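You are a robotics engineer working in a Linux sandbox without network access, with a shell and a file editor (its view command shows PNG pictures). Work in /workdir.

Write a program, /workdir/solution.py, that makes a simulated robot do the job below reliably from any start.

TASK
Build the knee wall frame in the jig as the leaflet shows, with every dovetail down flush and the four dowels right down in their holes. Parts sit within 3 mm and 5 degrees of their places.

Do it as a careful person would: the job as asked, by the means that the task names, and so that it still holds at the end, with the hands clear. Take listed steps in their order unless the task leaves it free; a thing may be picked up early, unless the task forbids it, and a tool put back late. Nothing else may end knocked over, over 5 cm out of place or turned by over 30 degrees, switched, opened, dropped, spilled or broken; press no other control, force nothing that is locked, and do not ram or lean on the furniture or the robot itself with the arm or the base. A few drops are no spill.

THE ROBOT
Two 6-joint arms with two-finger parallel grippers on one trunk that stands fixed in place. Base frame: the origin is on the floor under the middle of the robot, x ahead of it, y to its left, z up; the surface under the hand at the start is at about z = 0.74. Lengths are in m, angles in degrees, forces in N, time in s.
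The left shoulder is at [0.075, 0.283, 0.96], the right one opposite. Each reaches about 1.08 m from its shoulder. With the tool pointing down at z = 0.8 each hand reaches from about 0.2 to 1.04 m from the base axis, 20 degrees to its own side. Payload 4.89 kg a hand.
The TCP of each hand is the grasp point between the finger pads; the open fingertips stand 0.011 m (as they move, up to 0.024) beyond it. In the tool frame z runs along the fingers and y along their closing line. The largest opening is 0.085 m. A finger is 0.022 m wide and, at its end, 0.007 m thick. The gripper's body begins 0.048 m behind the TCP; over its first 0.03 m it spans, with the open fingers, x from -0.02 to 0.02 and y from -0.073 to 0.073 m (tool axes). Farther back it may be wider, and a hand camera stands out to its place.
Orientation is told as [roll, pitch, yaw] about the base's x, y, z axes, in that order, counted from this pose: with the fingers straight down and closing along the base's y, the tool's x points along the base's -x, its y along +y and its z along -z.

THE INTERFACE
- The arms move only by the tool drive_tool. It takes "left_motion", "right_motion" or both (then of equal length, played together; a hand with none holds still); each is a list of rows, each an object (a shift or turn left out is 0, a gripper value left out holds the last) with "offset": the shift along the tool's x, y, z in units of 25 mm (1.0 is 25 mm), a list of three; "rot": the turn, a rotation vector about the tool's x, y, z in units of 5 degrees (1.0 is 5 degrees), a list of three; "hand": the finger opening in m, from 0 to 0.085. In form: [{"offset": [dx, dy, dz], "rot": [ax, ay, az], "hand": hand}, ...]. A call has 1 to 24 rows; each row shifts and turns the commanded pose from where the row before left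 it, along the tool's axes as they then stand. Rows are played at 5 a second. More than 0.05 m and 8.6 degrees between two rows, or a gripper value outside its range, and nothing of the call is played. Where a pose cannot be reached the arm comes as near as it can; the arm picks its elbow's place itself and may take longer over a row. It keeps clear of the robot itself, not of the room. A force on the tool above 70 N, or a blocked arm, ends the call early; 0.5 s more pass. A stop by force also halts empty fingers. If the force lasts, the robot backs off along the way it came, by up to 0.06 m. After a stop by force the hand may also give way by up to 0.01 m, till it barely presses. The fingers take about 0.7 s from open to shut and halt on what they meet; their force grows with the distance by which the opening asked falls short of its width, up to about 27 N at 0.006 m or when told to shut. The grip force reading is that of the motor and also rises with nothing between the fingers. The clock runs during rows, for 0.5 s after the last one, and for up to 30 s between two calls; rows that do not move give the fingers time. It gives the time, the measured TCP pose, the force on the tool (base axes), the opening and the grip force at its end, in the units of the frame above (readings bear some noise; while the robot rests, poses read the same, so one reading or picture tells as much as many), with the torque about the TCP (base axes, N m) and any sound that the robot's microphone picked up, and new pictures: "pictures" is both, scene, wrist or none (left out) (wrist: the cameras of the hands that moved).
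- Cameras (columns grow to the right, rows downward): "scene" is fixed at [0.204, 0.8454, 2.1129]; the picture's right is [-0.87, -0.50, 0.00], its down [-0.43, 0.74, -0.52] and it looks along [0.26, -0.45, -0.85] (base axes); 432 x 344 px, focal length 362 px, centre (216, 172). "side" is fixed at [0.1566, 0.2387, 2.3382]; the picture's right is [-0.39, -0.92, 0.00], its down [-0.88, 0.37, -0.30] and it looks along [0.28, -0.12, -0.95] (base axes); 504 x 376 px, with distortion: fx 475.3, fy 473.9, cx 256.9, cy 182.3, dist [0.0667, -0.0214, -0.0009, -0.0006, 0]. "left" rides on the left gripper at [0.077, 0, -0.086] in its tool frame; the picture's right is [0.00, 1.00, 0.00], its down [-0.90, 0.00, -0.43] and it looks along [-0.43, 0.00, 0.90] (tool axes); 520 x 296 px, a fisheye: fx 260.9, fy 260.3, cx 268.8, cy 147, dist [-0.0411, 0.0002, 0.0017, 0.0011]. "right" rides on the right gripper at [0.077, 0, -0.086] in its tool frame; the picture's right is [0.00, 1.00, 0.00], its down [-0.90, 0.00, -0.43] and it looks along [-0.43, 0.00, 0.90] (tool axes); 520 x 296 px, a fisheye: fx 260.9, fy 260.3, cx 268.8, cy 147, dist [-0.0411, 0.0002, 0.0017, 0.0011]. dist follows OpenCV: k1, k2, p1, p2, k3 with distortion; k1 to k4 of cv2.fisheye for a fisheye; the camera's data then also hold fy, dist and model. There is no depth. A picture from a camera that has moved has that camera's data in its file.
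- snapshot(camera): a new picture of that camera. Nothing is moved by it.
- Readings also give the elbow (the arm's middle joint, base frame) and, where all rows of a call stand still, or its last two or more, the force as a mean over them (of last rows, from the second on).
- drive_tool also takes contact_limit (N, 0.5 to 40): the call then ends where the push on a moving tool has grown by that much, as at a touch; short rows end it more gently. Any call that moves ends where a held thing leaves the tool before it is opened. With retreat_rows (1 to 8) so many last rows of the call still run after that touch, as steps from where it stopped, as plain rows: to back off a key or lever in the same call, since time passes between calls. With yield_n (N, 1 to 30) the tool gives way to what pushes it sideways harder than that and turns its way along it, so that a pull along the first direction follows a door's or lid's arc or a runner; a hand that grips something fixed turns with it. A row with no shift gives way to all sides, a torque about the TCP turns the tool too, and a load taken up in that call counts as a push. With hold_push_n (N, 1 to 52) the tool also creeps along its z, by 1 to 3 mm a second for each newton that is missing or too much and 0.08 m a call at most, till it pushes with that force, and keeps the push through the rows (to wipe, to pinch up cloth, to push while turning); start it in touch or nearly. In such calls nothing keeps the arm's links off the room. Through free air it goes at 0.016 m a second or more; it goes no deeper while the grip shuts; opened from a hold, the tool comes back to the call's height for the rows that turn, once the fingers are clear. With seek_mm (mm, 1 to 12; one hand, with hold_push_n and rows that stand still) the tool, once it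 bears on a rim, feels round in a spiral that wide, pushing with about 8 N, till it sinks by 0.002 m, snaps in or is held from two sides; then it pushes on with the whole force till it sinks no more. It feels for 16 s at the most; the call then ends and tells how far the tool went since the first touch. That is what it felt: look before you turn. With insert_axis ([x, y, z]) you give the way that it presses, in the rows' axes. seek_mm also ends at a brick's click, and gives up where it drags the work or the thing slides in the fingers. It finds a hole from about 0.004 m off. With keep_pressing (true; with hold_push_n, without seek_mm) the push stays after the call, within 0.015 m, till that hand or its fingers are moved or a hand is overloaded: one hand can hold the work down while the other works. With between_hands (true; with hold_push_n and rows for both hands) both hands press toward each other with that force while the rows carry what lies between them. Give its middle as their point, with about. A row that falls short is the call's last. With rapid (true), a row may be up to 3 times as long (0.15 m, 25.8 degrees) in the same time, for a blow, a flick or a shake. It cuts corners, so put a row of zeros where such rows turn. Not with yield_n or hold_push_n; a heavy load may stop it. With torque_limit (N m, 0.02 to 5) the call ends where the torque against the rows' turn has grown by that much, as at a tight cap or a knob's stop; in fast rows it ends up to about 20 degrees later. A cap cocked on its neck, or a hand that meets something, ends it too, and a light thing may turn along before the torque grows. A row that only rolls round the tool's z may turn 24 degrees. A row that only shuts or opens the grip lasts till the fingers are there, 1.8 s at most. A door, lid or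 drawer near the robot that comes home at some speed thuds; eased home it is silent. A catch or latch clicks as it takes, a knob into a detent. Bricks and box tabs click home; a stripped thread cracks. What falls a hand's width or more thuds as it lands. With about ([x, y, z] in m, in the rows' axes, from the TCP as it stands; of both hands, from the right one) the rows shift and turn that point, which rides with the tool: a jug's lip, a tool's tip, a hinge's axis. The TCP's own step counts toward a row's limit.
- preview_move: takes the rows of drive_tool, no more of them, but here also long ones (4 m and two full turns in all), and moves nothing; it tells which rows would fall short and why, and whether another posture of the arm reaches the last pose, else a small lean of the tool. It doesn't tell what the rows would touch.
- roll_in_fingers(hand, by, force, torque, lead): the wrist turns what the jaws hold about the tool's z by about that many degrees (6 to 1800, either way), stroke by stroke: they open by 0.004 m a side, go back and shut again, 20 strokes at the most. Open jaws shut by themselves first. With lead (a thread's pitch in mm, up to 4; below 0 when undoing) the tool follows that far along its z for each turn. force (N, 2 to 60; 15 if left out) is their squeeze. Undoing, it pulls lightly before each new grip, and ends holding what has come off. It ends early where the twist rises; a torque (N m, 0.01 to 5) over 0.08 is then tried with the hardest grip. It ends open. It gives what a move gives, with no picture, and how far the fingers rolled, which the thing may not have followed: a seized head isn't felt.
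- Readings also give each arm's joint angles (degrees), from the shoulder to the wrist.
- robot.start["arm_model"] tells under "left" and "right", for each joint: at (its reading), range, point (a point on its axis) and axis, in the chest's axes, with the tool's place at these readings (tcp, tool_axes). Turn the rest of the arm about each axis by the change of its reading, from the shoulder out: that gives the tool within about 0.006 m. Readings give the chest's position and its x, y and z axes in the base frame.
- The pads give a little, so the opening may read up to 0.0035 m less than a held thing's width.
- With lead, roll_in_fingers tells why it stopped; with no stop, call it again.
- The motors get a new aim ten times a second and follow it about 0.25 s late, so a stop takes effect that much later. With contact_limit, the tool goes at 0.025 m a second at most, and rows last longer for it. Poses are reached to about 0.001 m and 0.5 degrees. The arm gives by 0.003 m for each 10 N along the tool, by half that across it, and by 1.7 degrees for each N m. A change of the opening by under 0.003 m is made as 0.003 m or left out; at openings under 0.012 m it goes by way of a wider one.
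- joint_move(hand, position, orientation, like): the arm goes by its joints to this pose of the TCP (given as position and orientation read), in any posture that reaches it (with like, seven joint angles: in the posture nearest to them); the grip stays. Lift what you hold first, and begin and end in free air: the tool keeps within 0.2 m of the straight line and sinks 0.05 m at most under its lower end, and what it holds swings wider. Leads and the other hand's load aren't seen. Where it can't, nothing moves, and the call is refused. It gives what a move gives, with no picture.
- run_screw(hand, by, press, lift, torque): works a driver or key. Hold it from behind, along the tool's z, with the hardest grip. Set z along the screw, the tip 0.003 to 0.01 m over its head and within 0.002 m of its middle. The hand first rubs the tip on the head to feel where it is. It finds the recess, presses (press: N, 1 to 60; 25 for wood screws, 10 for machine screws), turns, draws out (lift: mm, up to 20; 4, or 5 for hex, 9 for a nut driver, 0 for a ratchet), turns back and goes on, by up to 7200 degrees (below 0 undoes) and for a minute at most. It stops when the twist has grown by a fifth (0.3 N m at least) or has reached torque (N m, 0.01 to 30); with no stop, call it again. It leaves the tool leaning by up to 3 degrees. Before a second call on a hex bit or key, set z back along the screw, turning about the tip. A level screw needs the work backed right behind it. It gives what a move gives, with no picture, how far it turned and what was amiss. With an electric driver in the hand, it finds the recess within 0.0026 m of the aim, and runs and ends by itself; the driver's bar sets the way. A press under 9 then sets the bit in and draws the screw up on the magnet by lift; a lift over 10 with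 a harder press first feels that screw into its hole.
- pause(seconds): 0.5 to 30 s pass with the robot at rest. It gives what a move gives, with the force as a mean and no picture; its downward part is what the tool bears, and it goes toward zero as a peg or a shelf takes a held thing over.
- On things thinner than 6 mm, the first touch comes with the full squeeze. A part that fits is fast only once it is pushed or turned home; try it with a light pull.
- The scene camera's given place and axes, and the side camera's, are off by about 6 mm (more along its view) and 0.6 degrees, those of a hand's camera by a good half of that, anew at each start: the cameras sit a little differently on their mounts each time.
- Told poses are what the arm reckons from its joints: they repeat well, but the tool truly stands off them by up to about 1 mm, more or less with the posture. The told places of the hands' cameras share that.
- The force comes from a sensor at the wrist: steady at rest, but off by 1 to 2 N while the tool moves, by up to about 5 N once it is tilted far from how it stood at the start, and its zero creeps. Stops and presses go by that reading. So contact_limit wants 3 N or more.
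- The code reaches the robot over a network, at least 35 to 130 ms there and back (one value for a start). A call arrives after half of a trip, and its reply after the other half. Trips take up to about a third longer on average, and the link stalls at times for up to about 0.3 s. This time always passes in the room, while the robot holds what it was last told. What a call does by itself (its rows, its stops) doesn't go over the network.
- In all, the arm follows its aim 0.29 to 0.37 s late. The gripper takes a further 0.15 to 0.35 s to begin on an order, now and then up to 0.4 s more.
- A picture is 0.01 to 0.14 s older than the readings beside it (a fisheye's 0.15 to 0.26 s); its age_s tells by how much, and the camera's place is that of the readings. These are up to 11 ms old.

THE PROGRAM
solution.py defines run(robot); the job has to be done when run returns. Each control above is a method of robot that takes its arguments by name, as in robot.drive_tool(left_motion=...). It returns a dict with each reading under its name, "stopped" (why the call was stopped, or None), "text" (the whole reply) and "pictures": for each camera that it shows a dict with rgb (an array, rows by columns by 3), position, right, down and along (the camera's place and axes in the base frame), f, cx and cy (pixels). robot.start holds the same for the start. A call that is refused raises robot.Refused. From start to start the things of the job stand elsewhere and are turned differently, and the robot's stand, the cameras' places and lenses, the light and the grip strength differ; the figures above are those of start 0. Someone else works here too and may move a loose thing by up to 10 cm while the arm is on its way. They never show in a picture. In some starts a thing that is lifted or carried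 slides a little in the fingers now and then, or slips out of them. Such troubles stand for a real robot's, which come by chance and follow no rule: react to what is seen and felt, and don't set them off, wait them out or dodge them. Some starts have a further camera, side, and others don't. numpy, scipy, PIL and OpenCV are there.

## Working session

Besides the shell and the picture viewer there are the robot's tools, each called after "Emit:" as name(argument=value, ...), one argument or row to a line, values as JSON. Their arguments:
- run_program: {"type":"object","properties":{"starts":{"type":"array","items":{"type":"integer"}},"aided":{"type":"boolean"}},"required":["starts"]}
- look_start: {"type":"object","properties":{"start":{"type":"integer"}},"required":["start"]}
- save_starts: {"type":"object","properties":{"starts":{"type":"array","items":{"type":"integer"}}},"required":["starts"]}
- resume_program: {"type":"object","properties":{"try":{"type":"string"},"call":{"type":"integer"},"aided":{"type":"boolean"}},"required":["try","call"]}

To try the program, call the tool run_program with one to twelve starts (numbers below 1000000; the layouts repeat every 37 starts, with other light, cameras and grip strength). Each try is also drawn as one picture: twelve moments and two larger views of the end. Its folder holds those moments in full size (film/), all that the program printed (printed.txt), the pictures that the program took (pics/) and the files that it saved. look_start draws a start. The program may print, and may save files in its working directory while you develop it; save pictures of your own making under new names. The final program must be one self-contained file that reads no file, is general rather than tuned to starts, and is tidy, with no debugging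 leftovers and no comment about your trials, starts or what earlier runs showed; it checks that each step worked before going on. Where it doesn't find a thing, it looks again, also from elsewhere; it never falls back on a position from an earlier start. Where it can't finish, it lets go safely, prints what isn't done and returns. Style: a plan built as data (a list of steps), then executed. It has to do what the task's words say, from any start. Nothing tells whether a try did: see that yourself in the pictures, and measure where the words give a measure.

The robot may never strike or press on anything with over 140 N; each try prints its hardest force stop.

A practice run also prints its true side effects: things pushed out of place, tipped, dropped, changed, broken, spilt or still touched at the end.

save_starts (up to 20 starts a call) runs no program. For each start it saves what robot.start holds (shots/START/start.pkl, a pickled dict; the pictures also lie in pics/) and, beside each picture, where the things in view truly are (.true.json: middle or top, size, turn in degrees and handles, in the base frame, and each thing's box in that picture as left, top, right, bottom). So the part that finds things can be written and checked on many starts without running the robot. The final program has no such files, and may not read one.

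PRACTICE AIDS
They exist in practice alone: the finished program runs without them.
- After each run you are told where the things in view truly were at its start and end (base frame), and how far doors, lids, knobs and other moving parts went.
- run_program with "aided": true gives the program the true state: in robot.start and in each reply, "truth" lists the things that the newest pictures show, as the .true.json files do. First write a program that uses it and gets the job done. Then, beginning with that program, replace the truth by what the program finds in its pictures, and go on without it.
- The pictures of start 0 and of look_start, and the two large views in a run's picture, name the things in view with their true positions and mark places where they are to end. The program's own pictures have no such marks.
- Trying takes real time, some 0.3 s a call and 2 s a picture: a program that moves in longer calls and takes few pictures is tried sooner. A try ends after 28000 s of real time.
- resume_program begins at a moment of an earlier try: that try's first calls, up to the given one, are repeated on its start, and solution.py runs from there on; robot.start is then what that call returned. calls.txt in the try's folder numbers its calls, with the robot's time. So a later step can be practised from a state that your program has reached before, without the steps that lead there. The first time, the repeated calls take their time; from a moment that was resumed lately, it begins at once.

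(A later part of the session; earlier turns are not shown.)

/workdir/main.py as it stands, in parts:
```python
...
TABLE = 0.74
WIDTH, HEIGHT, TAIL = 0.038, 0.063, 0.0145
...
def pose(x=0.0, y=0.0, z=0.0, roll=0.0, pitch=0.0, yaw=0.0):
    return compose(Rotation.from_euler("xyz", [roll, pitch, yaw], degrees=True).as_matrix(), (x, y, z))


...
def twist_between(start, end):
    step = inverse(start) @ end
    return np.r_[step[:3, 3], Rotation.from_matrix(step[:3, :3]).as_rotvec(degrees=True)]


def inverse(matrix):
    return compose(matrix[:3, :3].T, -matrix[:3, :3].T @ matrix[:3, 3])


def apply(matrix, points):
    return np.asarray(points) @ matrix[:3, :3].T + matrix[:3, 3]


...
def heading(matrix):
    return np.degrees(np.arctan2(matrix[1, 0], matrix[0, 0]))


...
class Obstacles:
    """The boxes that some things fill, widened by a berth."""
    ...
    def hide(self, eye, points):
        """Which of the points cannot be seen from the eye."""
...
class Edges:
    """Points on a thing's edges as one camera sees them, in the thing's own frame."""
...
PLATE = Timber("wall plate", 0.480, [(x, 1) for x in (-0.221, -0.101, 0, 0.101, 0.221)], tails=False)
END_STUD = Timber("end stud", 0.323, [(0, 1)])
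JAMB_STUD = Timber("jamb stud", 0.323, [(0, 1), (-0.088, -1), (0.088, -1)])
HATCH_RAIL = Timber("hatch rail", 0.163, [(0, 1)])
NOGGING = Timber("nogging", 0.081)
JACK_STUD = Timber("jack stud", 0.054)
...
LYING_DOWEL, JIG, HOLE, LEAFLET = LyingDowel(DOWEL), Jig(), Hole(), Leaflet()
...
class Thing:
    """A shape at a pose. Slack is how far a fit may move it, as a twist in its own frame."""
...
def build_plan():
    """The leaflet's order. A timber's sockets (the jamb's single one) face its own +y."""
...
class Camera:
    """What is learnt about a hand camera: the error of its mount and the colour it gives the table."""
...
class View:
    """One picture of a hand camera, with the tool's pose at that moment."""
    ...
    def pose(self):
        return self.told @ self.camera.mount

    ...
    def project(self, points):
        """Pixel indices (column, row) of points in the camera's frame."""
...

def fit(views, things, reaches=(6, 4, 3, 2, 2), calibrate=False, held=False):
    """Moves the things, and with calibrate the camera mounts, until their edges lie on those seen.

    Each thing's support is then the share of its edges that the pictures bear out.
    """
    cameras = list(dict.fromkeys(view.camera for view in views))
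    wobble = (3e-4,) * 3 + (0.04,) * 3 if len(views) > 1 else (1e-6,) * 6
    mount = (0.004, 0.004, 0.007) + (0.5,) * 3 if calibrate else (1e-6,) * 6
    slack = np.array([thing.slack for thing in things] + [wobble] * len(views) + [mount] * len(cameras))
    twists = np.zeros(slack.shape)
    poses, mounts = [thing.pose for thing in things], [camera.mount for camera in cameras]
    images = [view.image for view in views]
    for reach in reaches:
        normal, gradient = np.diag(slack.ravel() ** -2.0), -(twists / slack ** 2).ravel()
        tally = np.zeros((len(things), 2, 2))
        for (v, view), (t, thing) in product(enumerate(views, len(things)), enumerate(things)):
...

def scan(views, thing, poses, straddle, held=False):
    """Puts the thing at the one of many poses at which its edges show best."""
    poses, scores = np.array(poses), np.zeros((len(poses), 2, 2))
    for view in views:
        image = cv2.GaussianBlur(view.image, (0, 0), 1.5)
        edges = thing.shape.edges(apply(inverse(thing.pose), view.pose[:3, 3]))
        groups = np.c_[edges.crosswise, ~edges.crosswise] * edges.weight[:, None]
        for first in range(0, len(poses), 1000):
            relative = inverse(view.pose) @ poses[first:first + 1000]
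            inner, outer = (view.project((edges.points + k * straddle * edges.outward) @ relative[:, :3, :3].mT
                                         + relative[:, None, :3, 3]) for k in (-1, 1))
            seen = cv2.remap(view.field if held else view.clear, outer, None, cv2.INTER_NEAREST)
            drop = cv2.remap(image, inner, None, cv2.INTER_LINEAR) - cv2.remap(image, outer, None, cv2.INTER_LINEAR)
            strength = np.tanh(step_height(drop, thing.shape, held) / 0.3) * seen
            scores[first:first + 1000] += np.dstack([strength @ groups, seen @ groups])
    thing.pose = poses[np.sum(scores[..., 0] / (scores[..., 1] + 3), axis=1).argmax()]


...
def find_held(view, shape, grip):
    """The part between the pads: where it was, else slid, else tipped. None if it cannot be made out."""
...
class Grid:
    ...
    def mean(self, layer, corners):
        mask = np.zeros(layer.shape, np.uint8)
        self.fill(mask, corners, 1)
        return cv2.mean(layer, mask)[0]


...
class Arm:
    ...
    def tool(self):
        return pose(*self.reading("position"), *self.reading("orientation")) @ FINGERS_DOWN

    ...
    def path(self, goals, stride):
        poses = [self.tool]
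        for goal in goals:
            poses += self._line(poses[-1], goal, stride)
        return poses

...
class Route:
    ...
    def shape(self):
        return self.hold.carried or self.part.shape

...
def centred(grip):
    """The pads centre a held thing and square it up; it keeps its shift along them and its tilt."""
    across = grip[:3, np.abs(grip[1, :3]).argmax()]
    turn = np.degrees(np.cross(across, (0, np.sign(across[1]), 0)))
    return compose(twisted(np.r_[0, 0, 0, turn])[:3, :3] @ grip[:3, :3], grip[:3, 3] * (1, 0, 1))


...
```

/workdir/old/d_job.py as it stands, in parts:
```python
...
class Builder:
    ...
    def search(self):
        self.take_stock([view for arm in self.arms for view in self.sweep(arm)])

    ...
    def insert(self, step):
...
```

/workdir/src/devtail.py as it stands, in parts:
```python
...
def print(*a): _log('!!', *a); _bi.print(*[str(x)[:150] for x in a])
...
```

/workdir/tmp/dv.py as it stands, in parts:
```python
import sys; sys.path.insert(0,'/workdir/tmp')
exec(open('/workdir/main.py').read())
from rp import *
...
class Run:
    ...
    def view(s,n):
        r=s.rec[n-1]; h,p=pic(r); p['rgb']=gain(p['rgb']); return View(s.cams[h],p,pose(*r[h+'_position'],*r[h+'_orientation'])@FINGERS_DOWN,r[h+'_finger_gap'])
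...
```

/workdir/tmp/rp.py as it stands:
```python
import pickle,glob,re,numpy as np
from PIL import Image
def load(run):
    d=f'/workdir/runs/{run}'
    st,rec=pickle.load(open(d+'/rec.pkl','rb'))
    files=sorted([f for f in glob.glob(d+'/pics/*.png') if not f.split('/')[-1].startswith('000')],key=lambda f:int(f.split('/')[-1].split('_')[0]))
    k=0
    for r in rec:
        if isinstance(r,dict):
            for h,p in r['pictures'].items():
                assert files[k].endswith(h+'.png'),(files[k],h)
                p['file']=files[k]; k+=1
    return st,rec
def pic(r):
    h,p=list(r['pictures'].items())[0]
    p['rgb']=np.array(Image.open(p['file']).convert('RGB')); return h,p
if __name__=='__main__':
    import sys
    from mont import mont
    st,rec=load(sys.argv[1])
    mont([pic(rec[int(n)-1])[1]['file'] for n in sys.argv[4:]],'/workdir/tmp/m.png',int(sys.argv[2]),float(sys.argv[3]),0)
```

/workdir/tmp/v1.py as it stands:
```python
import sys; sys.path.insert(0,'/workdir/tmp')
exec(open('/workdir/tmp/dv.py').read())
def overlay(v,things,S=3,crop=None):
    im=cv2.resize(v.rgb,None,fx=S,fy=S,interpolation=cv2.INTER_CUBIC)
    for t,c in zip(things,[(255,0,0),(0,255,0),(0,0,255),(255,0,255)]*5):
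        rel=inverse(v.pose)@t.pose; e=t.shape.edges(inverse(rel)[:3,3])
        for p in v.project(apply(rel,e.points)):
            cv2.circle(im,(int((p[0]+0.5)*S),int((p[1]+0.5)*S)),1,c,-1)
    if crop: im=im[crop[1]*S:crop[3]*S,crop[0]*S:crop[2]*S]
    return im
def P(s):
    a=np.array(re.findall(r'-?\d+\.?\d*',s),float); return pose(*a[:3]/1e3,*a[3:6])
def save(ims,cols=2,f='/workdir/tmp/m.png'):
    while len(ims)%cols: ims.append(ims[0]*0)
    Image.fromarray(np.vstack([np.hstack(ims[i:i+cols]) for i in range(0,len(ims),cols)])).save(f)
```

```bash
cd /workdir; cat > tmp/v5.py <<'EOF'
import sys; sys.path.insert(0,'/workdir/tmp')
from rp import *
st,rec=load(sys.argv[1])
for n in range(int(sys.argv[2]),int(sys.argv[3])+1):
    r=rec[n-1]
    print(n,[(t['centre'],t['yaw'],t['tilt']) for t in r.get('truth',[]) if sys.argv[4] in t['name']], r.get('sound'), r['text'][:0])
print({k:v for k,v in rec[n-1].items() if k not in('pictures','truth','text')})
EOF
python3 tmp/v5.py 016_start13 253 262 jack;  grep "fit held" runs/016_start13/log.txt | head -32 | cut -c1-90; python3 tmp/rp.py 016_start26 2 1.5 291 295; cp tmp/m.png tmp/m1.png
```

```text
253 [([0.758, 0.0, 0.87], 0.0, 1), ([0.522, -0.508, 0.771], -155.0, 0)] None 
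254 [([0.758, 0.0, 0.87], 0.0, 1), ([0.522, -0.508, 0.771], -155.0, 0)] None 
255 [([0.757, -0.001, 0.857], 0.0, 1), ([0.522, -0.508, 0.771], -155.0, 0)] None 
256 [([0.758, -0.001, 0.845], 0.0, 6), ([0.522, -0.508, 0.771], -155.0, 0)] None 
257 [([0.758, -0.001, 0.842], 0.0, 11), ([0.522, -0.508, 0.771], -155.0, 0)] None 
258 [([0.76, 0.0, 0.839], 0.0, 23), ([0.522, -0.508, 0.771], -155.0, 0)] None 
259 [([0.763, -0.001, 0.831], 0.0, 36), ([0.522, -0.508, 0.771], -155.0, 0)] None 
260 [([0.762, -0.001, 0.831], 0.0, 37), ([0.522, -0.508, 0.771], -155.0, 0)] None 
261 [([0.762, -0.001, 0.831], 0.0, 37), ([0.522, -0.508, 0.771], -155.0, 0)] None 
262 [([0.762, -0.001, 0.831], 0.0, 37), ([0.522, -0.508, 0.771], -155.0, 0)] None 
{'stopped': None, 't': 587.6, 'left_position': [0.7583, -0.0006, 0.8462], 'left_orientation': [0.2, 0.4, 0.0], 'left_contact_force': [3.8, 0.4, 1.0], 'left_mean force': [4.13, 0.26, 0.94], 'left_wrist_torque': [-0.06, -0.1, 0.03], 'left_finger_gap': 0.038, 'left_grasp_force': 25.3, 'left_joint angles': [21.6, 52.3, 0.0, 57.2, 109.0, 90.0, 21.6], 'left_elbow': [0.3699, 0.2899, 1.2199], 'right_position': [0.3465, -0.6185, 1.0978], 'right_orientation': [0.1, -0.2, -0.2], 'right_contact_force': [-0.2, 0.5, 0.1], 'right_mean force': [-0.22, 0.84, 0.2], 'right_wrist_torque': [-0.07, -0.04, 0.01], 'right_finger_gap': 0.0498, 'right_grasp_force': 0.1, 'right_joint angles': [-57.5, -23.7, 0.0, 115.0, 91.4, 89.8, -57.3], 'right_elbow': [-0.0261, -0.272, 1.349], "left joints allow a turn about the tool's z of": [190.0, -150.0], 'chest position': [0.0002, 0.0001, 0.96], 'chest axes': [[1.0, 0.0, -0.0001], [0.0, 1.0, 0.0], [0.0001, 0.0, 1.0]]}
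   fit held wall plate moved [-0.27 0.02 0.13 0.04 0.06 -0.19] sup [1.00 0.99] [684.7 -335
   fit held wall plate moved [0.05 0.55 -0.36 0.03 -0.09 -0.17] sup [1.00 0.99] [805.8 -0.
   fit held wall plate moved [0.13 0.55 0.72 -0.05 0.17 -0.18] sup [1.00 0.99] [806.0 -0.6
   fit held wall plate moved [-0.78 -0.62 -0.21 0.08 -0.07 0.22] sup [1.00 0.99] [651.2 32
   fit held wall plate moved [1.26 0.03 -0.18 0.06 -0.36 -0.14] sup [1.00 0.99] [444.7 -1.
   fit held wall plate moved [0.10 -0.23 0.15 0.06 0.20 -0.20] sup [1.00 0.99] [444.4 -0.8
   fit held end stud moved [1.01 0.22 -0.52 0.13 0.18 0.11] sup [1.00 0.99] [669.4 475.3 8
   fit held end stud moved [0.38 0.07 -0.83 0.12 0.17 0.05] sup [0.96 0.99] [624.7 -221.0 
   fit held end stud moved [0.66 0.11 0.06 0.11 0.75 0.03] sup [0.97 0.83] [625.9 -221.1 8
   fit held end stud moved [-0.67 -0.31 -0.40 0.04 -0.09 -0.29] sup [0.99 0.99] [580.4 -39
   fit held end stud moved [-0.27 -0.67 -0.22 0.03 0.00 -0.30] sup [1.00 0.99] [626.1 221.
   fit held end stud moved [0.48 -0.12 0.22 0.06 -0.30 -0.02] sup [1.00 0.99] [624.4 220.6
   fit held jamb stud moved [0.14 0.39 -0.58 0.10 -0.02 -0.23] sup [1.00 0.95] [614.7 -623
   fit held jamb stud moved [0.21 0.54 0.39 0.09 0.16 -0.34] sup [0.97 0.95] [626.4 -101.5
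   fit held jamb stud moved [0.12 0.25 -0.14 0.08 -0.21 -0.12] sup [1.00 0.99] [624.6 -102
   fit held jamb stud moved [0.97 0.20 -0.77 0.12 0.11 -0.12] sup [0.96 0.90] [581.5 397.5
   fit held jamb stud moved [0.04 0.43 0.01 0.12 0.15 -0.09] sup [1.00 0.90] [624.8 100.4 
   fit held jamb stud moved [-0.07 0.20 0.26 0.12 -0.26 -0.13] sup [1.00 0.92] [626.0 100.
   fit held nogging moved [0.22 0.32 -0.42 -0.05 -0.09 -0.06] sup [0.90 0.87] [904.9 -449.
   fit held nogging moved [0.08 0.77 0.37 0.01 0.23 -0.05] sup [1.00 0.90] [624.0 -161.9 8
   fit held nogging moved [-0.13 0.98 -0.40 -0.04 0.19 -0.01] sup [1.00 0.87] [623.9 -161.
   fit held nogging moved [-0.80 -0.62 -0.65 -0.04 0.13 -0.09] sup [0.94 0.91] [686.7 574.
   fit held nogging moved [1.31 -0.10 0.04 -0.05 -0.35 0.00] sup [1.00 0.93] [624.1 159.8 
   fit held nogging moved [0.02 -0.07 0.11 -0.01 -0.32 -0.06] sup [1.00 0.80] [624.8 160.8
   fit held hatch rail moved [-0.77 -0.79 -0.58 0.18 0.05 0.28] sup [0.97 0.99] [742.8 -52
   fit held hatch rail moved [-0.49 -0.89 0.12 0.02 -0.10 0.27] sup [0.99 0.99] [708.9 -0.
   fit held hatch rail moved [1.06 -0.58 0.30 0.19 0.28 0.21] sup [0.99 0.94] [712.7 -0.8 
   fit held hatch rail moved [0.67 0.21 -0.85 0.30 0.45 -0.00] sup [0.99 0.95] [517.6 624.
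   fit held hatch rail moved [-0.88 -0.03 0.52 0.11 -0.12 0.03] sup [1.00 0.89] [537.3 -0.
   fit held hatch rail moved [-0.29 0.29 -0.06 0.20 -0.10 0.05] sup [1.00 0.99] [537.3 -0.
   fit held jack stud moved [1.11 -0.18 -0.79 0.03 -0.55 -0.10] sup [1.00 0.96] [932.0 570
   fit held jack stud moved [1.32 0.02 0.32 0.00 0.04 -0.11] sup [1.00 0.91] [760.2 0.0 90
```

View /workdir/tmp/m1.png

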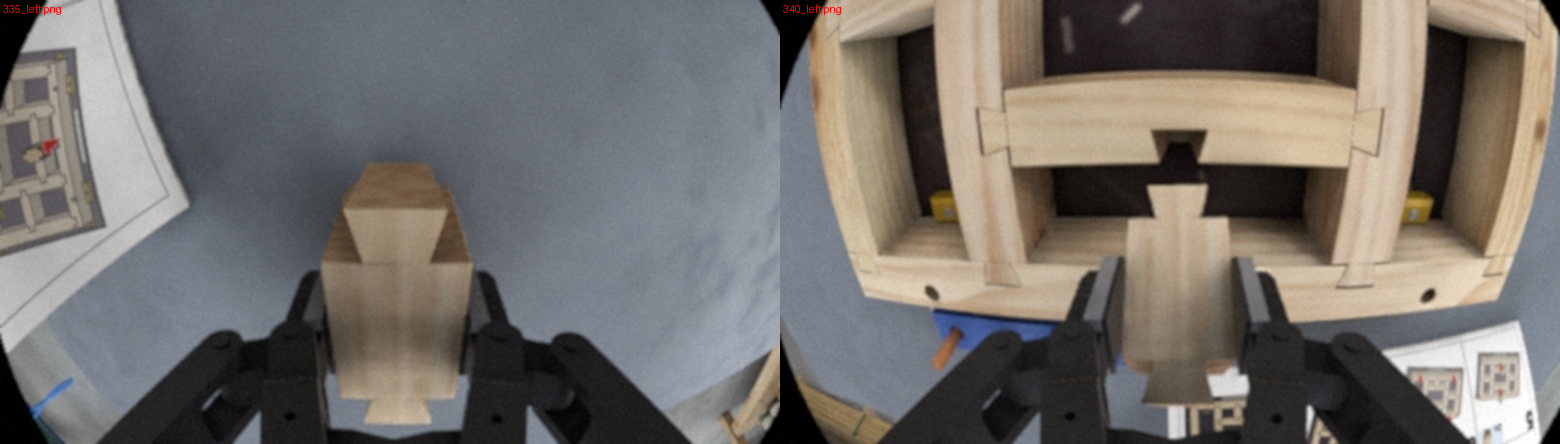

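```bash
cd /workdir; cat > tmp/ev.sh <<'EOF'
#!/bin/bash
# events of a run, from the n-th "==" line on
grep -E "^==|route|SITE|found|truth|ROLL|ASIDE|SLIDE|FORCED|^!!|Traceback|Error" /workdir/runs/$1/log.txt | awk -v pat="$2" '$0 ~ pat {on=1} on' | sed 's/-0\.0\b/0/g; s/\b0\.0\b/0/g; s/grip \[[^]]*\]\[[^]]*\] //' | cut -c1-${3:-190}
EOF
chmod +x tmp/ev.sh; tmp/ev.sh 016_start6 "nogging at .+0.000, .0.161" | sed -n 1,70p
```

```text
== nogging at (+0.000, -0.161) in the jig
   route noggi right cost 162 open 0.043 grasp [1087.7 -275.6 803.0][0 50.0 -136.1] seat [675.2 -211.1 815.0][0 0 -90.1]
!! Setback: the nogging did not go right down.
== nogging at (+0.000, -0.161) in the jig
== nogging at (+0.000, +0.161) in the jig
   route noggi left cost 25 open 0.049 grasp [761.8 519.4 791.0][0 0 27.2] seat [675.8 110.9 815.0][0 0 89.9]
!! Setback: the left arm was stopped: stopped in row 5 (left hand): the held thing left the tool; the commanded pose is now the measured one.
== nogging at (+0.000, +0.161) in the jig
   SITE [761.6 520.2 887.8]
   found noggi[628.0 570.4 803.0][0 0 3.3][0.98 0.50] unknown [] missing []
   truth {('dovetailed', (0.743, 0.604, 0.759), 44.0, 90)}
   route noggi left cost 29 open 0.049 grasp [628.0 570.4 791.0][0 0 -176.7] seat [675.8 110.9 815.0][0 0 -90.1]
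!! Setback: the nogging is no longer where it was.
== nogging at (+0.000, +0.161) in the jig
   SITE [628.0 570.4 803.0]
   found hatch[587.1 567.9 803.0][0 0 3.4][1.00 0.99]; noggi/side[745.7 605.6 774.8][2.9 -0.7 44.0][0.90 0.86] unknown [] missing []
   truth {('dovetailed', (0.743, 0.604, 0.759), 44.0, 90)}
   ASIDE
   route noggi/side left cost 18 open 0.074 grasp [745.4 606.1 762.8][2.9 -0.7 44.0] seat [775.0 537.2 778.0][0 0 0]
!! Setback: the nogging is not in the fingers.
== nogging at (+0.000, +0.161) in the jig
   SITE [776.4 537.5 802.0]
   found noggi/side[770.5 537.9 775.3][3.5 -0.2 0.7][0.88 0.93] unknown [] missing []
   truth {('dovetailed', (0.769, 0.538, 0.759), 1.0, 90)}
   ASIDE
   route noggi/side left cost 19 open 0.074 grasp [770.5 538.7 763.4][-3.5 0.2 -179.3] seat [775.0 537.2 778.0][0 0 0]
!! Setback: the nogging is not in the fingers as it should be.
== nogging at (+0.000, +0.161) in the jig
   SITE [769.3 536.8 775.3]
   found noggi/side[770.4 537.9 775.3][3.8 -0.2 1.0][0.87 0.93] unknown [] missing []
   truth {('dovetailed', (0.768, 0.538, 0.759), 1.0, 90)}
   ASIDE
   route noggi/side left cost 24 open 0.074 grasp [770.4 538.7 763.6][3.9 -10.1 0.3] seat [775.0 537.2 778.0][0 0 0]
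   SITE [775.9 537.7 780.8]
   found noggi/side[778.1 538.4 775.1][3.5 -0.1 -0.1][0.87 0.93] unknown [] missing []
   truth {('dovetailed', (0.776, 0.538, 0.759), 0, 90)}
   ASIDE
   route noggi/side left cost 25 open 0.074 grasp [778.1 539.1 763.5][3.6 9.9 0.5] seat [775.0 537.2 778.0][0 0 0]
   SITE [776.5 537.2 782.5]
   found noggi/side[777.4 538.2 774.9][3.2 0 0][0.89 0.92] unknown [] missing []
   truth {('dovetailed', (0.775, 0.538, 0.759), 0, 90)}
   ASIDE
   route noggi/side left cost 26 open 0.074 grasp [765.4 538.9 762.9][3.2 0 0] seat [775.0 537.2 778.0][0 0 0]
   SITE [774.2 537.0 778.7]
   found noggi/side[775.4 538.0 775.5][3.8 -0.2 -0.5][0.90 0.95] unknown [] missing []
   truth {('dovetailed', (0.773, 0.538, 0.759), 0, 90)}
   ASIDE
   route noggi/side left cost 27 open 0.074 grasp [787.4 538.7 763.5][3.8 -0.2 -0.5] seat [775.0 537.2 778.0][0 0 0]
   SITE [774.5 537.5 779.4]
   found noggi/side[774.9 538.4 775.4][3.0 -0.2 -0.3][0.93 0.92] unknown [] missing []
   truth {('dovetailed', (0.773, 0.538, 0.759), 0, 90)}
   ASIDE
   route noggi/side left cost 28 open 0.074 grasp [774.9 539.0 763.8][-3.1 10.2 179.1] seat [775.0 537.2 778.0][0 0 0]
!! Setback: the nogging cannot be got ready.
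!! GAVE UP
!! Not done: nogging at (+0.000, +0.161) in the jig.
!! Not done: hatch rail at (+0.088, +0.000) in the jig.
!! Not done: hatch rail at (-0.088, +0.000) in the jig.
!! Not done: jack stud at (+0.135, +0.000) in the jig.
!! Not done: jack stud at (-0.135, +0.000) in the jig.
!! Not done: dowel at (-0.189, -0.161) in the jig.
!! Not done: dowel at (+0.189, -0.161) in the jig.
!! Not done: dowel at (+0.189, +0.161) in the jig.
!! Not done: dowel at (-0.189, +0.161) in the jig.
```

```bash
cd /workdir; cat > tmp/v6.py <<'EOF'
exec(open('/workdir/tmp/v1.py').read())
R=Run('016_start6')
L=R.log.split('SITE')[4]; ns=[int(x) for x in re.findall(r'#(\d+) pic',L)]; print(ns)
t=Thing(NOGGING.on_side,P('[768.5 538 778][0 0 1]'))
ims=[]
for n in ns[:8]:
    v=R.view(n); c=v.project(apply(inverse(v.pose),t.pose[:3,3])).astype(int); c=np.clip(c,(70,70),(450,226))
    ims.append(overlay(v,[t],3,(c[0]-70,c[1]-70,c[0]+70,c[1]+70)))
save(ims,4)
EOF
python3 tmp/v6.py
```

```text
[288, 290, 292, 294, 296, 298, 300, 302, 306, 310, 314]
```

View /workdir/tmp/m.png

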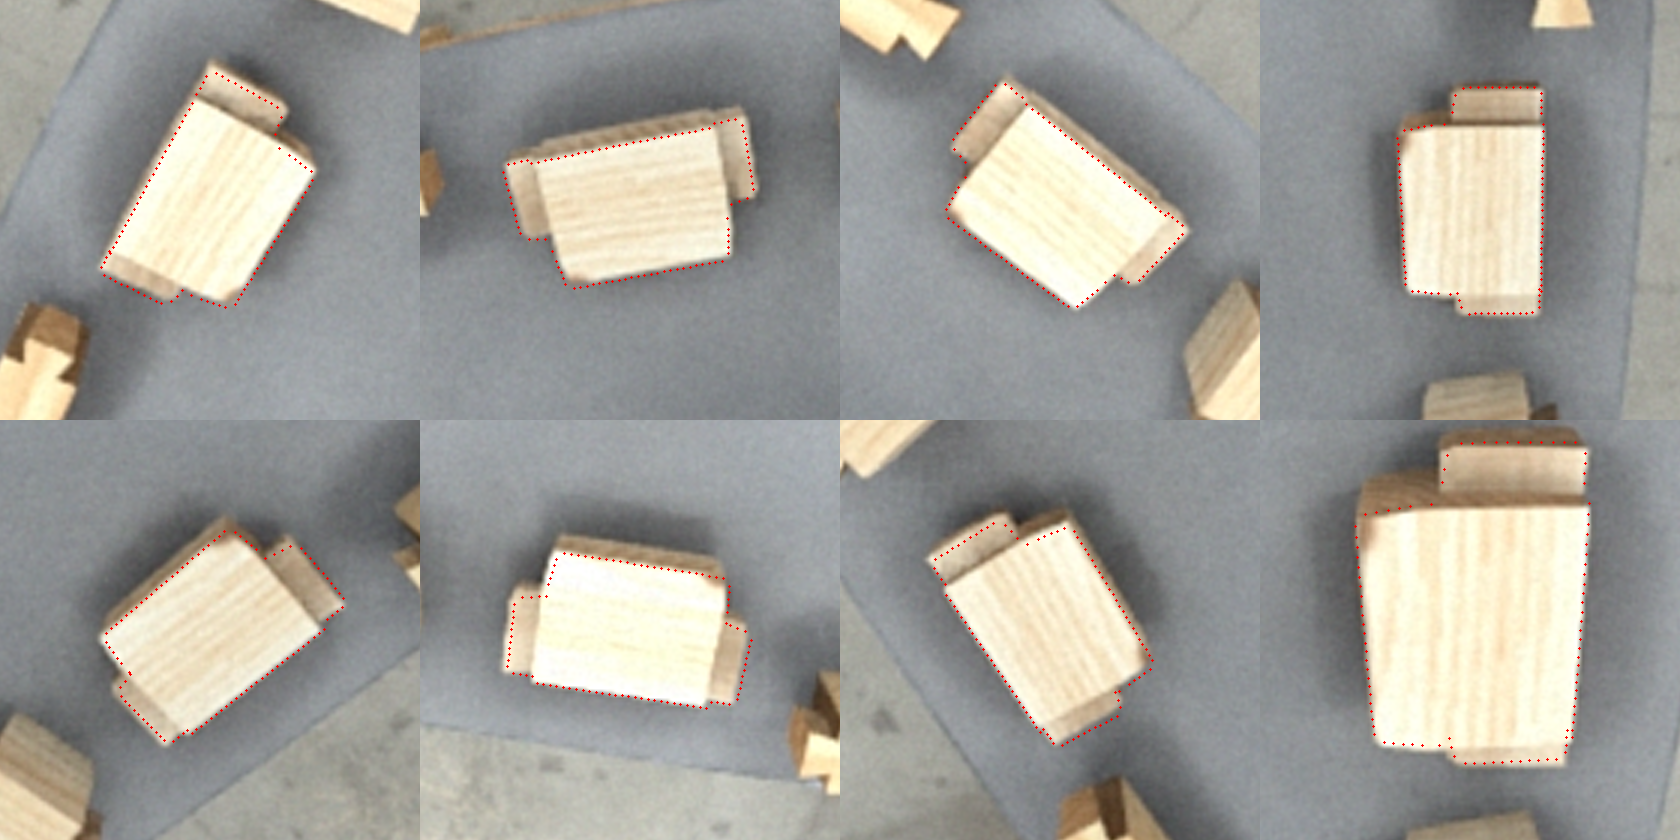

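```bash
cd /workdir; cat > tmp/w1.py <<'EOF'
exec(open('/workdir/tmp/v1.py').read())
np.set_printoptions(precision=2,suppress=True,linewidth=200)
SH={'wall ':PLATE,'end s':END_STUD,'jamb ':JAMB_STUD,'noggi':NOGGING,'hatch':HATCH_RAIL,'jack ':JACK_STUD}
TN={'wall ':'wall','end s':'end stud','jamb ':'jamb','noggi':'nogging','hatch':'hatch','jack ':'jack'}
def cases(run):
    R=Run(run); plan=build_plan(); seen=set()
    for blk in R.log.split('\n== ')[1:]:
        head=blk.split('\n')[0]
        if head in seen or 'dowel' in head: continue
        seen.add(head); k=[str(s) for s in plan].index(head)
        m=re.search(r'route (.....) (\w+) cost.*grip (\S.*?\]\[.*?\]) grasp (\S.*?\]\[.*?\]) seat (.*)',blk)
        ns=[int(x) for x in re.findall(r'#(\d+) pic',blk)]
        if not m or 'SITE' in blk or len(ns)<3 or 'no longer' in blk: continue
        fits=re.findall(r'fit (?:held)? .*? sup \[.*?\] (\[.*?\]\[.*?\])',blk)
        yield R,k,plan,m.group(1),m.group(2),P(m.group(5)),P(fits[0]),ns
def locate(view,things,hide):
    eye=view.pose[:3,3]
    class S:
        def __init__(s,t): s.t=t; s.colour=t.shape.colour; s.contrast=t.shape.contrast
        def edges(s,e):
            E=s.t.shape.edges(e); p=apply(s.t.pose,E.points); k=~Obstacles([o for o in hide+things if o is not s.t and (o in hide or s.t.shape is JIG)]).hide(eye,p) & (np.linalg.norm(p[:,:2]-hide[0].pose[:2,3],axis=1)<RAD)
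            return Edges(*(a[k] for a in (E.points,E.along,E.outward,E.weight,E.crosswise))) if k.sum() else Edges(*(a[:1] for a in (E.points,E.along,E.outward,E.weight*0,E.crosswise)))
    T=[Thing(S(t),t.pose,(1e-6,)*6 if t.shape is JIG else PLAY) for t in things]
    cam=Camera(view.camera.mount.copy(),view.camera.grey); v=View(cam,view.lens,view.tool,0.038)
    fit2([v],T,(4,3,2,2),calibrate=True); return v,T
import inspect
src=open('/workdir/main.py').read(); i=src.index('def fit(views'); j=src.index('def scan(')
exec(src[i:j].replace('def fit(','def fit2(').replace('(0.004, 0.004, 0.007) + (0.5,) * 3','MOUNT'))
RAD=0.25; PLAY=(3e-4,3e-4,1e-6,1e-6,1e-6,0.05); MOUNT=(0.001,)*3+(0.1,)*3
out=[]
for run in sys.argv[1:]:
    for R,k,plan,name,arm,seat,part,ns in cases(run):
        sh=SH[name]; v1,v2=R.view(ns[1]),R.view(ns[2])
        h1=find_held(v1,sh,centred(inverse(v1.tool)@part))
        if not h1: continue
        lev=Thing(sh,pose(*h1.pose[:2,3],TABLE+HEIGHT,yaw=heading(h1.pose)),(0.003,0.003,1e-6,1e-6,1e-6,0.3)); fit([v1],[lev],(3,2,2),held=True)
        bias=inverse(h1.pose)@lev.pose; g1=centred(inverse(v1.tool)@h1.pose)
        h2=find_held(v2,sh,g1)
        if not h2: continue
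        placed=[Thing(s.shape,R.jig@pose(s.x,s.y,yaw=s.yaw)) for s in plan[:k]]
        v3,T=locate(v2,[Thing(JIG,R.jig)]+placed,[h2]); p3=v3.pose@inverse(v2.pose)@h2.pose
        tr=min([t for t in R.rec[ns[2]-1]['truth'] if TN[name] in t['name']],key=lambda t:np.linalg.norm(np.subtract(t['centre'],h2.pose[:3,3])))
        jt=np.round(R.jig[:2,3]/0.025)*0.025
        truerot=(v2.tool@inverse(v1.tool)@lev.pose)[:3,:3]
        if abs(np.degrees(np.arccos(truerot[2,2]))-tr['tilt'])>1.3: continue
        tb=np.array(tr['centre'])+truerot@(0,0,-HEIGHT/2); tb[:2]+=R.jig[:2,3]-jt
        e=[(apply(p,(0,0,-HEIGHT))-tb)@seat[:3,:3] for p in (h2.pose,h2.pose@bias,p3,p3@bias)]
        out.append((run,name,arm,*np.ravel(e)*1e3,twist_between(np.eye(4),bias)[4]))
    for arm in ('left','right'):
        a=np.array([o[3:] for o in out if o[0]==run and o[2]==arm])
        if len(a): print(run,arm,len(a),'x rms',np.sqrt((a[:,0:12:3]**2).mean(0)),'max',np.abs(a[:,0:12:3]).max(0),'y rms',np.sqrt((a[:,1:12:3]**2).mean(0)),flush=True)
for n in list(SH)+[None]:
    a=np.array([o[3:] for o in out if n in (None,o[1])]); print(n,len(a),'x rms',np.sqrt((a[:,0:12:3]**2).mean(0)),'max',np.abs(a[:,0:12:3]).max(0),'y',np.sqrt((a[:,1:12:3]**2).mean(0)),'z',np.sqrt((a[:,2:12:3]**2).mean(0)),'pitchbias',a[:,12].std().round(2))
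EOF
(python3 tmp/w1.py 016_start{13,26,6,2,14} > tmp/o0.txt 2>&1 & python3 tmp/w1.py 016_start{22,24,30,5,27} > tmp/o1.txt 2>&1; wait); cat tmp/o0.txt tmp/o1.txt
```

```text
016_start13 left 6 x rms [1.36 0.91 1.13 0.74] max [2.23 1.29 1.69 1.29] y rms [0.76 0.78 0.69 0.7 ]
016_start13 right 5 x rms [0.47 0.35 0.47 0.55] max [0.8  0.61 0.68 1.07] y rms [0.74 0.69 0.34 0.41]
016_start26 left 4 x rms [0.68 0.48 0.67 0.67] max [1.09 0.82 1.09 0.82] y rms [0.93 1.01 1.02 1.05]
016_start26 right 5 x rms [1.4  1.37 1.02 0.97] max [2.38 2.29 1.66 1.56] y rms [1.37 1.27 0.97 1.02]
016_start6 left 3 x rms [1.46 1.53 1.35 1.44] max [2.06 2.1  2.06 2.1 ] y rms [0.91 0.94 0.85 0.82]
016_start6 right 4 x rms [1.04 0.73 1.21 0.51] max [1.7  1.08 2.28 0.66] y rms [1.07 1.05 0.64 0.7 ]
016_start2 left 6 x rms [1.19 0.88 1.03 0.75] max [1.89 1.42 1.51 1.11] y rms [1.1  1.14 0.69 0.78]
016_start2 right 6 x rms [0.54 0.6  0.48 0.61] max [0.91 1.09 0.91 1.09] y rms [0.84 0.65 0.69 0.58]
016_start14 left 6 x rms [1.13 0.74 1.   0.54] max [1.96 1.28 2.11 0.99] y rms [0.69 0.78 0.46 0.5 ]
016_start14 right 5 x rms [0.73 0.49 0.89 0.64] max [0.93 0.9  1.32 0.9 ] y rms [1.04 0.85 0.67 0.5 ]
wall  10 x rms [0.64 0.71 0.64 0.71] max [1.09 1.09 1.09 1.09] y [0.89 0.89 0.89 0.89] z [0.32 0.37 0.32 0.37] pitchbias 0.12
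end s 10 x rms [1.1  0.96 1.1  0.96] max [2.06 2.1  2.06 2.1 ] y [0.99 1.03 0.99 1.03] z [0.64 0.33 0.64 0.33] pitchbias 0.11
jamb  10 x rms [0.87 0.72 0.74 0.69] max [1.72 1.28 1.32 1.07] y [0.9  0.88 0.46 0.46] z [0.55 0.3  0.55 0.4 ] pitchbias 0.05
noggi 8 x rms [1.34 1.07 1.15 0.72] max [2.38 2.29 2.28 1.56] y [0.95 0.89 0.62 0.63] z [0.48 0.48 0.49 0.4 ] pitchbias 0.86
hatch 7 x rms [0.74 0.74 0.62 0.59] max [1.48 1.49 0.91 0.83] y [0.99 0.84 0.43 0.4 ] z [0.64 0.31 0.86 0.48] pitchbias 0.13
jack  5 x rms [1.63 0.87 1.39 0.68] max [2.23 1.42 2.11 0.99] y [1.09 1.03 0.46 0.4 ] z [0.7  0.32 0.67 0.44] pitchbias 0.29
None 50 x rms [1.05 0.85 0.95 0.75] max [2.38 2.29 2.28 2.1 ] y [0.96 0.93 0.71 0.72] z [0.55 0.36 0.59 0.4 ] pitchbias 0.39
016_start22 left 6 x rms [1.05 0.87 0.59 0.52] max [1.4  1.16 1.11 1.09] y rms [0.88 0.89 0.61 0.67]
016_start22 right 6 x rms [1.1  1.1  1.1  1.04] max [1.57 2.13 1.86 2.13] y rms [0.99 0.92 0.92 0.89]
016_start24 left 6 x rms [0.71 0.76 0.56 0.71] max [0.96 1.07 0.71 1.03] y rms [0.81 0.74 0.5  0.57]
016_start24 right 6 x rms [0.91 0.58 0.78 0.52] max [1.63 1.1  1.63 1.1 ] y rms [0.93 0.78 0.81 0.67]
016_start30 left 6 x rms [0.77 0.56 0.79 0.55] max [1.28 1.07 1.3  1.07] y rms [1.06 1.05 0.77 0.74]
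016_start30 right 6 x rms [0.73 0.81 0.53 0.62] max [1.04 1.07 1.04 1.01] y rms [0.66 0.49 0.47 0.41]
016_start5 left 6 x rms [0.99 0.39 0.74 0.28] max [1.82 0.65 1.24 0.35] y rms [0.9  0.85 0.73 0.7 ]
016_start5 right 6 x rms [0.76 0.46 0.79 0.46] max [1.06 0.85 1.06 0.85] y rms [0.85 0.71 0.75 0.63]
016_start27 left 6 x rms [0.48 0.37 0.62 0.5 ] max [0.81 0.61 1.14 0.77] y rms [0.84 0.79 0.39 0.35]
016_start27 right 6 x rms [0.84 0.78 0.77 0.78] max [1.54 1.3  1.25 1.48] y rms [0.75 0.69 0.71 0.62]
wall  10 x rms [0.74 0.94 0.74 0.94] max [1.57 2.13 1.57 2.13] y [0.79 0.72 0.79 0.72] z [0.37 0.42 0.37 0.42] pitchbias 0.12
end s 10 x rms [0.89 0.67 0.89 0.67] max [1.63 1.1  1.63 1.1 ] y [0.97 0.86 0.97 0.86] z [0.74 0.49 0.74 0.49] pitchbias 0.06
jamb  10 x rms [0.63 0.58 0.4  0.39] max [0.96 1.07 0.67 0.79] y [1.05 0.81 0.75 0.65] z [0.58 0.38 0.85 0.66] pitchbias 0.16
noggi 10 x rms [0.82 0.64 0.91 0.75] max [1.46 1.07 1.86 1.48] y [0.73 0.76 0.5  0.54] z [0.5  0.3  0.59 0.28] pitchbias 0.58
hatch 10 x rms [0.77 0.67 0.43 0.34] max [1.31 1.16 0.87 0.66] y [0.86 0.82 0.46 0.52] z [0.35 0.56 0.53 0.63] pitchbias 0.12
jack  10 x rms [1.16 0.66 0.89 0.46] max [1.82 1.3  1.3  0.91] y [0.8  0.84 0.47 0.48] z [0.6  0.42 0.5  0.46] pitchbias 0.26
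None 60 x rms [0.85 0.7  0.74 0.63] max [1.82 2.13 1.86 2.13] y [0.87 0.8  0.68 0.64] z [0.54 0.44 0.62 0.51] pitchbias 0.28
```

```bash
cd /workdir; for s in 22 2 24; do echo "#### $s"; tmp/ev.sh 016_start$s "== dowel" 150 | grep -v "Not done" | sed 's/ in the jig//; s/unknown \[\] //; s/locating d//g' | uniq | grep -v "^== dowel\|route dowel [lr]"; done
```

```text
#### 22
   FORCED DROP
!! Setback: the right arm was stopped: forced.
   SITE [473.5 -289.8 923.9]
   found dowel/lying[470.6 -464.2 752.0][0 0 153.7][1.00 1.00] missing []
   truth {('', (0.47, -0.464, 0.746), 64.0, 90)}
   route dowel/lying right cost 26 open 0.028 grasp [501.5 -479.5 766.0][0 45.0 -26.3] seat [386.6 -160.9 840.0][0 0 -80.0]
   FORCED DROP
!! Setback: the right arm was stopped: forced.
   SITE [845.1 -151.4 922.0]
   found dowel[844.9 -151.2 810.0][0 0 0][1.00 0.95] missing []
!! Setback: the dowel is not seen in its place.
   SITE [765.3 -160.0 840.6]
   found  missing ['dowel']
   SITE [795.6 -179.9 815.1]
   found  missing ['dowel']
   SITE [495.6 -179.9 815.0]
   found  missing ['dowel']
   truth {('', (0.386, -0.161, 0.807), 1.0, 180)}
   SITE [795.6 180.1 815.0]
   found  missing ['dowel']
   SITE [795.6 -519.9 815.1]
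   found  missing ['dowel']
   SITE [495.6 180.1 815.0]
   found  missing ['dowel']
   SITE [495.6 -519.9 815.0]
   found  missing ['dowel']
   SITE [795.5 520.1 815.0]
   found  missing ['dowel']
   SITE [495.5 520.1 814.9]
   found  missing ['dowel']
!! Setback: the dowel did not go right down.
   SITE [495.6 -179.9 815.0]
   found  missing ['dowel']
   truth {('', (0.385, -0.161, 0.807), 1.0, 180)}
   SITE [495.6 180.1 815.0]
   found  missing ['dowel']
   SITE [795.6 -179.9 815.1]
   found dowel/lying[807.0 -159.3 772.6][0.7 -53.1 173.8][0.97 0.59] missing []
   truth {('', (0.801, -0.16, 0.768), -84.0, 39)}
   FORCED DROP
!! Setback: the left arm was stopped: forced.
   SITE [823.7 161.0 923.4]
   found dowel/lying[818.1 109.2 760.9][-0.4 -17.9 -169.0][0.94 0.79] missing []
   truth {('', (0.816, 0.109, 0.755), -164.0, 73)}
!! Setback: there is no way to take the dowel from where it lies.
   SITE [807.0 -159.3 772.6]
   found dowel/lying[807.1 -159.4 773.3][0.3 -53.1 173.4][0.94 0.58] missing []
   truth {('', (0.801, -0.16, 0.768), -84.0, 39), ('', (0.816, 0.109, 0.755), -164.0, 73)}
   ASIDE
   route dowel/lying left cost 40 open 0.028 grasp [816.9 108.8 777.3][0.4 2.9 10.9] seat [775.0 328.8 752.0][0 0 75.0]
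   SITE [775.5 328.5 755.2]
   found dowel/lying[776.7 327.7 752.0][0 0 -106.3][1.00 1.00] missing []
   truth {('', (0.776, 0.328, 0.746), 164.0, 90)}
   route dowel/lying left cost 38 open 0.028 grasp [785.8 358.8 767.2][0 35.0 73.7] seat [764.6 161.1 840.0][0 0 0]
!! Setback: there is no way to take the dowel from where it lies.
!! GAVE UP
#### 2
   FORCED DROP
!! Setback: the right arm was stopped: forced.
   SITE [464.7 -291.2 923.0]
   found dowel/lying[465.8 -302.2 752.0][0 0 177.7][1.00 1.00] missing []
   truth {('', (0.466, -0.302, 0.746), 88.0, 90)}
   FORCED DROP
!! Setback: the right arm was stopped: forced.
   SITE [873.1 -161.7 923.3]
   found dowel/lying[855.9 -159.0 772.4][0.8 -52.8 -166.4][0.99 0.62] missing []
   truth {('', (0.851, -0.16, 0.768), -79.0, 39)}
   ASIDE
   route dowel/lying left cost 53 open 0.081 grasp [465.8 -302.2 758.6][0 0 87.7] seat [800.0 309.9 752.0][0 0 165.0]
   SITE [800.2 310.2 754.5]
   found dowel/lying[800.1 309.7 752.0][0 0 165.1][1.00 1.00] missing []
   truth {('', (0.8, 0.309, 0.746), 75.0, 90)}
   route dowel/lying left cost 22 open 0.028 grasp [766.9 318.6 766.0][0 -45.0 -14.9] seat [813.9 160.9 840.0][0 0 -100.0]
   FORCED DROP
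!! Setback: the left arm was stopped: forced.
   SITE [801.6 316.0 896.9]
   found dowel/lying[678.7 298.5 752.0][0 0 10.3][1.00 1.00] missing []
   truth {('', (0.679, 0.298, 0.746), 100.0, 90)}
!! Setback: there is no way to take the dowel from where it lies.
   SITE [855.9 -159.0 772.4]
   found dowel/lying[856.2 -159.0 771.9][-0.1 -51.8 -166.2][0.98 0.66] missing []
   truth {('', (0.851, -0.16, 0.768), -79.0, 39)}
   ASIDE
   route dowel/lying left cost 42 open 0.081 grasp [678.7 298.5 758.6][0 0 -79.7] seat [800.0 309.9 752.0][0 0 165.0]
   SITE [800.1 309.9 754.6]
   found dowel/lying[800.7 313.0 752.0][0 0 -15.0][1.00 1.00] missing []
   truth {('', (0.801, 0.312, 0.746), -105.0, 90)}
   route dowel/lying left cost 22 open 0.028 grasp [767.4 321.9 766.0][0 -45.0 -15.0] seat [813.9 160.9 840.0][0 0 -100.0]
!! Setback: there is no way to take the dowel from where it lies.
!! GAVE UP
#### 24
   FORCED DROP
!! Setback: the left arm was stopped: forced.
   SITE [793.2 42.6 921.8]
   found dowel/lying[766.6 32.2 752.0][0 0 88.2][0.93 1.00] missing []
   truth {('', (0.767, 0.032, 0.746), -2.0, 90)}
   FORCED DROP
!! Setback: the left arm was stopped: forced.
   SITE [777.5 254.1 907.1]
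   found dowel/lying[789.4 181.4 752.0][0 0 94.5][1.00 1.00] missing []
   truth {('', (0.767, 0.032, 0.746), -2.0, 90), ('', (0.79, 0.181, 0.746), -176.0, 90)}
!! Setback: there is no way to take the dowel from where it lies.
   SITE [766.6 32.2 752.0]
   found dowel/lying[766.9 32.0 752.0][0 0 -91.8][0.97 0.98] missing []
   truth {('', (0.767, 0.032, 0.746), -2.0, 90), ('', (0.79, 0.181, 0.746), -176.0, 90)}
   ASIDE
   route dowel/lying left cost 45 open 0.081 grasp [789.5 181.7 758.6][0 0 4.4] seat [725.0 471.8 752.0][0 0 0]
   SITE [725.1 471.7 754.6]
   found dowel/lying[724.5 473.2 752.0][0 0 0][1.00 1.00] missing []
   truth {('', (0.725, 0.473, 0.746), 90.0, 90)}
   route dowel/lying left cost 28 open 0.028 grasp [690.1 473.2 766.0][0 45.0 -180.0] seat [713.6 310.9 840.0][0 0 0]
!! Setback: there is no way to take the dowel from where it lies.
!! GAVE UP
```

```bash
cd /workdir; for s in 14 30 5 27; do echo "#### $s"; tmp/ev.sh 016_start$s "== dowel" 150 | grep -v "Not done" | sed 's/ in the jig//; s/unknown \[\] //; s/locating d//g' | grep -v "^== dowel\|route dowel [lr]\|forced\|SITE" | uniq; done; for s in 22 24 14; do grep calib runs/016_start$s/log.txt | tail -1 | cut -c1-40; done
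```

```text
#### 14
   FORCED DROP
   found dowel/lying[856.4 -98.1 772.7][-0.3 -17.4 6.8][0.85 0.77] missing []
   truth {('', (0.858, -0.099, 0.766), -62.0, 74)}
   FORCED DROP
   found dowel[895.2 -7.0 810.0][0 0 0][1.00 1.00] missing []
   truth {('', (0.858, -0.099, 0.766), -62.0, 74)}
   ASIDE
   route dowel/lying right cost 65 open 0.028 grasp [881.8 -94.8 796.7][-0.5 -2.4 7.5] seat [425.0 424.8 752.0][0 0 180.0]
!! Setback: the right arm was stopped: stopped in row 3 (right hand): the held thing left the tool; the commanded pose is now the measured one.
   found  missing ['dowel']
   truth {('', (0.863, -0.097, 0.767), 32.0, 72)}
   found  missing ['dowel']
   truth {('', (0.863, -0.097, 0.767), 32.0, 72)}
   found  missing ['dowel']
!! Setback: no dowel is to be seen.
!! GAVE UP
#### 30
   FORCED DROP
   found dowel/lying[428.4 -265.6 752.0][0 0 81.5][1.00 1.00] missing []
   truth {('', (0.428, -0.265, 0.746), -8.0, 90)}
   route dowel/lying right cost 20 open 0.028 grasp [423.3 -299.7 766.0][0 -45.0 81.5] seat [436.0 -111.0 840.0][0 0 -180.0]
   FORCED DROP
   found dowel/lying[881.9 -79.7 777.5][0 1.0 14.4][0.97 1.00] missing []
   truth {('', (0.882, -0.08, 0.771), -75.0, 90)}
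   FORCED DROP
   found dowel/lying[884.6 86.9 752.0][0 0 90.1][1.00 1.00] missing []
   truth {('', (0.882, -0.08, 0.771), -75.0, 90), ('', (0.885, 0.087, 0.746), 0, 90)}
   ASIDE
   route dowel/lying left cost 49 open 0.028 grasp [863.8 -84.1 793.2][0 -14.0 14.0] seat [800.0 375.4 752.0][0 0 0]
   found dowel/lying[801.2 374.8 752.0][0 0 -179.9][1.00 1.00] missing []
   truth {('', (0.801, 0.375, 0.746), -90.0, 90)}
   route dowel/lying left cost 22 open 0.028 grasp [766.7 374.7 766.0][0 -45.0 0.1] seat [813.8 211.1 840.0][0 0 -100.0]
!! Setback: the dowel is not in the fingers.
   found dowel/lying[821.3 437.0 752.0][0 0 -167.5][1.00 1.00] missing []
   truth {('', (0.821, 0.437, 0.746), -78.0, 90)}
   route dowel/lying left cost 34 open 0.028 grasp [789.7 429.9 767.2][0 -35.0 12.5] seat [813.8 211.1 840.0][0 0 -100.0]
   ASIDE
   route dowel/lying left cost 52 open 0.081 grasp [884.6 86.9 758.6][0 0 0.1] seat [425.0 375.4 752.0][0 0 0]
   found dowel/lying[425.0 375.3 752.0][0 0 -0.4][1.00 1.00] missing []
   truth {('', (0.425, 0.375, 0.746), -90.0, 90)}
   route dowel/lying left cost 22 open 0.028 grasp [459.4 375.1 766.0][0 45.0 -0.4] seat [435.8 211.0 840.0][0 0 -60.0]
   FORCED DROP
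   found dowel/lying[557.5 350.4 752.0][0 0 167.8][1.00 1.00] missing []
   truth {('', (0.557, 0.35, 0.746), -102.0, 90)}
   route dowel/lying right cost 87 open 0.028 grasp [525.8 357.3 767.2][0 -35.0 -12.2] seat [435.8 211.0 840.0][0 0 160.0]
!! Setback: the right arm does not get to its goal.
   route dowel/lying right cost 107 open 0.028 grasp [525.7 357.6 767.2][0 -35.0 -12.1] seat [435.8 211.0 840.0][0 0 160.0]
!! Setback: the right arm does not get to its goal.
   route dowel/lying right cost 117 open 0.019 grasp [525.7 357.4 767.2][0 -35.0 -12.5] seat [435.8 211.0 840.0][0 0 160.0]
!! Setback: the right arm does not get to its goal.
   route dowel/lying right cost 127 open 0.028 grasp [525.4 357.5 767.2][0 -35.0 -12.5] seat [435.8 211.0 840.0][0 0 160.0]
!! Setback: the right arm does not get to its goal.
!! GAVE UP
#### 5
   FORCED DROP
   found dowel/lying[767.9 -317.1 752.0][0 0 -157.0][1.00 1.00] missing []
   truth {('', (0.768, -0.318, 0.746), -67.0, 90)}
   route dowel/lying right cost 23 open 0.028 grasp [736.2 -330.5 766.0][0 -45.0 23.0] seat [486.0 -160.6 840.0][0 0 -180.0]
   FORCED DROP
   found dowel/lying[1077.7 -96.4 752.0][0 0 140.6][1.00 1.00] missing []
   truth {('', (1.078, -0.097, 0.746), -130.0, 90)}
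   FORCED DROP
   found dowel/lying[895.7 -112.8 764.0][0 0 118.5][0.92 0.86] missing []
   truth {('', (0.896, -0.113, 0.758), -153.0, 90), ('', (1.078, -0.097, 0.746), -130.0, 90)}
!! Setback: there is no way to take the dowel from where it lies.
   found dowel/lying[1077.6 -96.5 752.0][0 0 140.7][1.00 1.00] missing []
   truth {('', (0.896, -0.113, 0.758), -153.0, 90), ('', (1.078, -0.097, 0.746), -130.0, 90)}
!! Setback: there is no way to take the dowel from where it lies.
!! GAVE UP
#### 27
   FORCED DROP
   found dowel/lying[462.5 -181.9 752.0][0 0 31.0][1.00 1.00] missing []
   truth {('', (0.462, -0.182, 0.746), -59.0, 90)}
   FORCED DROP
   found dowel[895.2 43.5 810.0][0 0 0][1.00 1.00] missing []
   FORCED DROP
   found dowel/lying[871.1 151.3 752.0][0 0 -106.3][1.00 1.00] missing []
   truth {('', (0.872, 0.151, 0.746), -16.0, 90)}
   ASIDE
   route dowel/lying left cost 31 open 0.028 grasp [462.5 -181.9 765.3][0 0 31.0] seat [800.0 484.7 752.0][0 0 0]
   found dowel/lying[799.4 485.5 752.0][0 0 -179.8][1.00 1.00] missing []
   truth {('', (0.8, 0.485, 0.746), -90.0, 90)}
   route dowel/lying left cost 22 open 0.028 grasp [764.9 485.4 766.0][0 -45.0 0.2] seat [813.6 311.3 840.0][0 0 -99.9]
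!! Setback: there is no way to take the dowel from where it lies.
   found dowel/lying[871.0 151.2 752.0][0 0 -106.2][1.00 1.00] missing []
   truth {('', (0.872, 0.151, 0.746), -16.0, 90)}
!! Setback: there is no way to take the dowel from where it lies.
!! GAVE UP
   calib [575.6 0.1 815.0][-0.0 -0.0 0.0
   calib [524.7 149.8 815.0][0.0 -0.0 0.
   calib [624.8 99.4 815.0][0.0 0.0 0.0]
```

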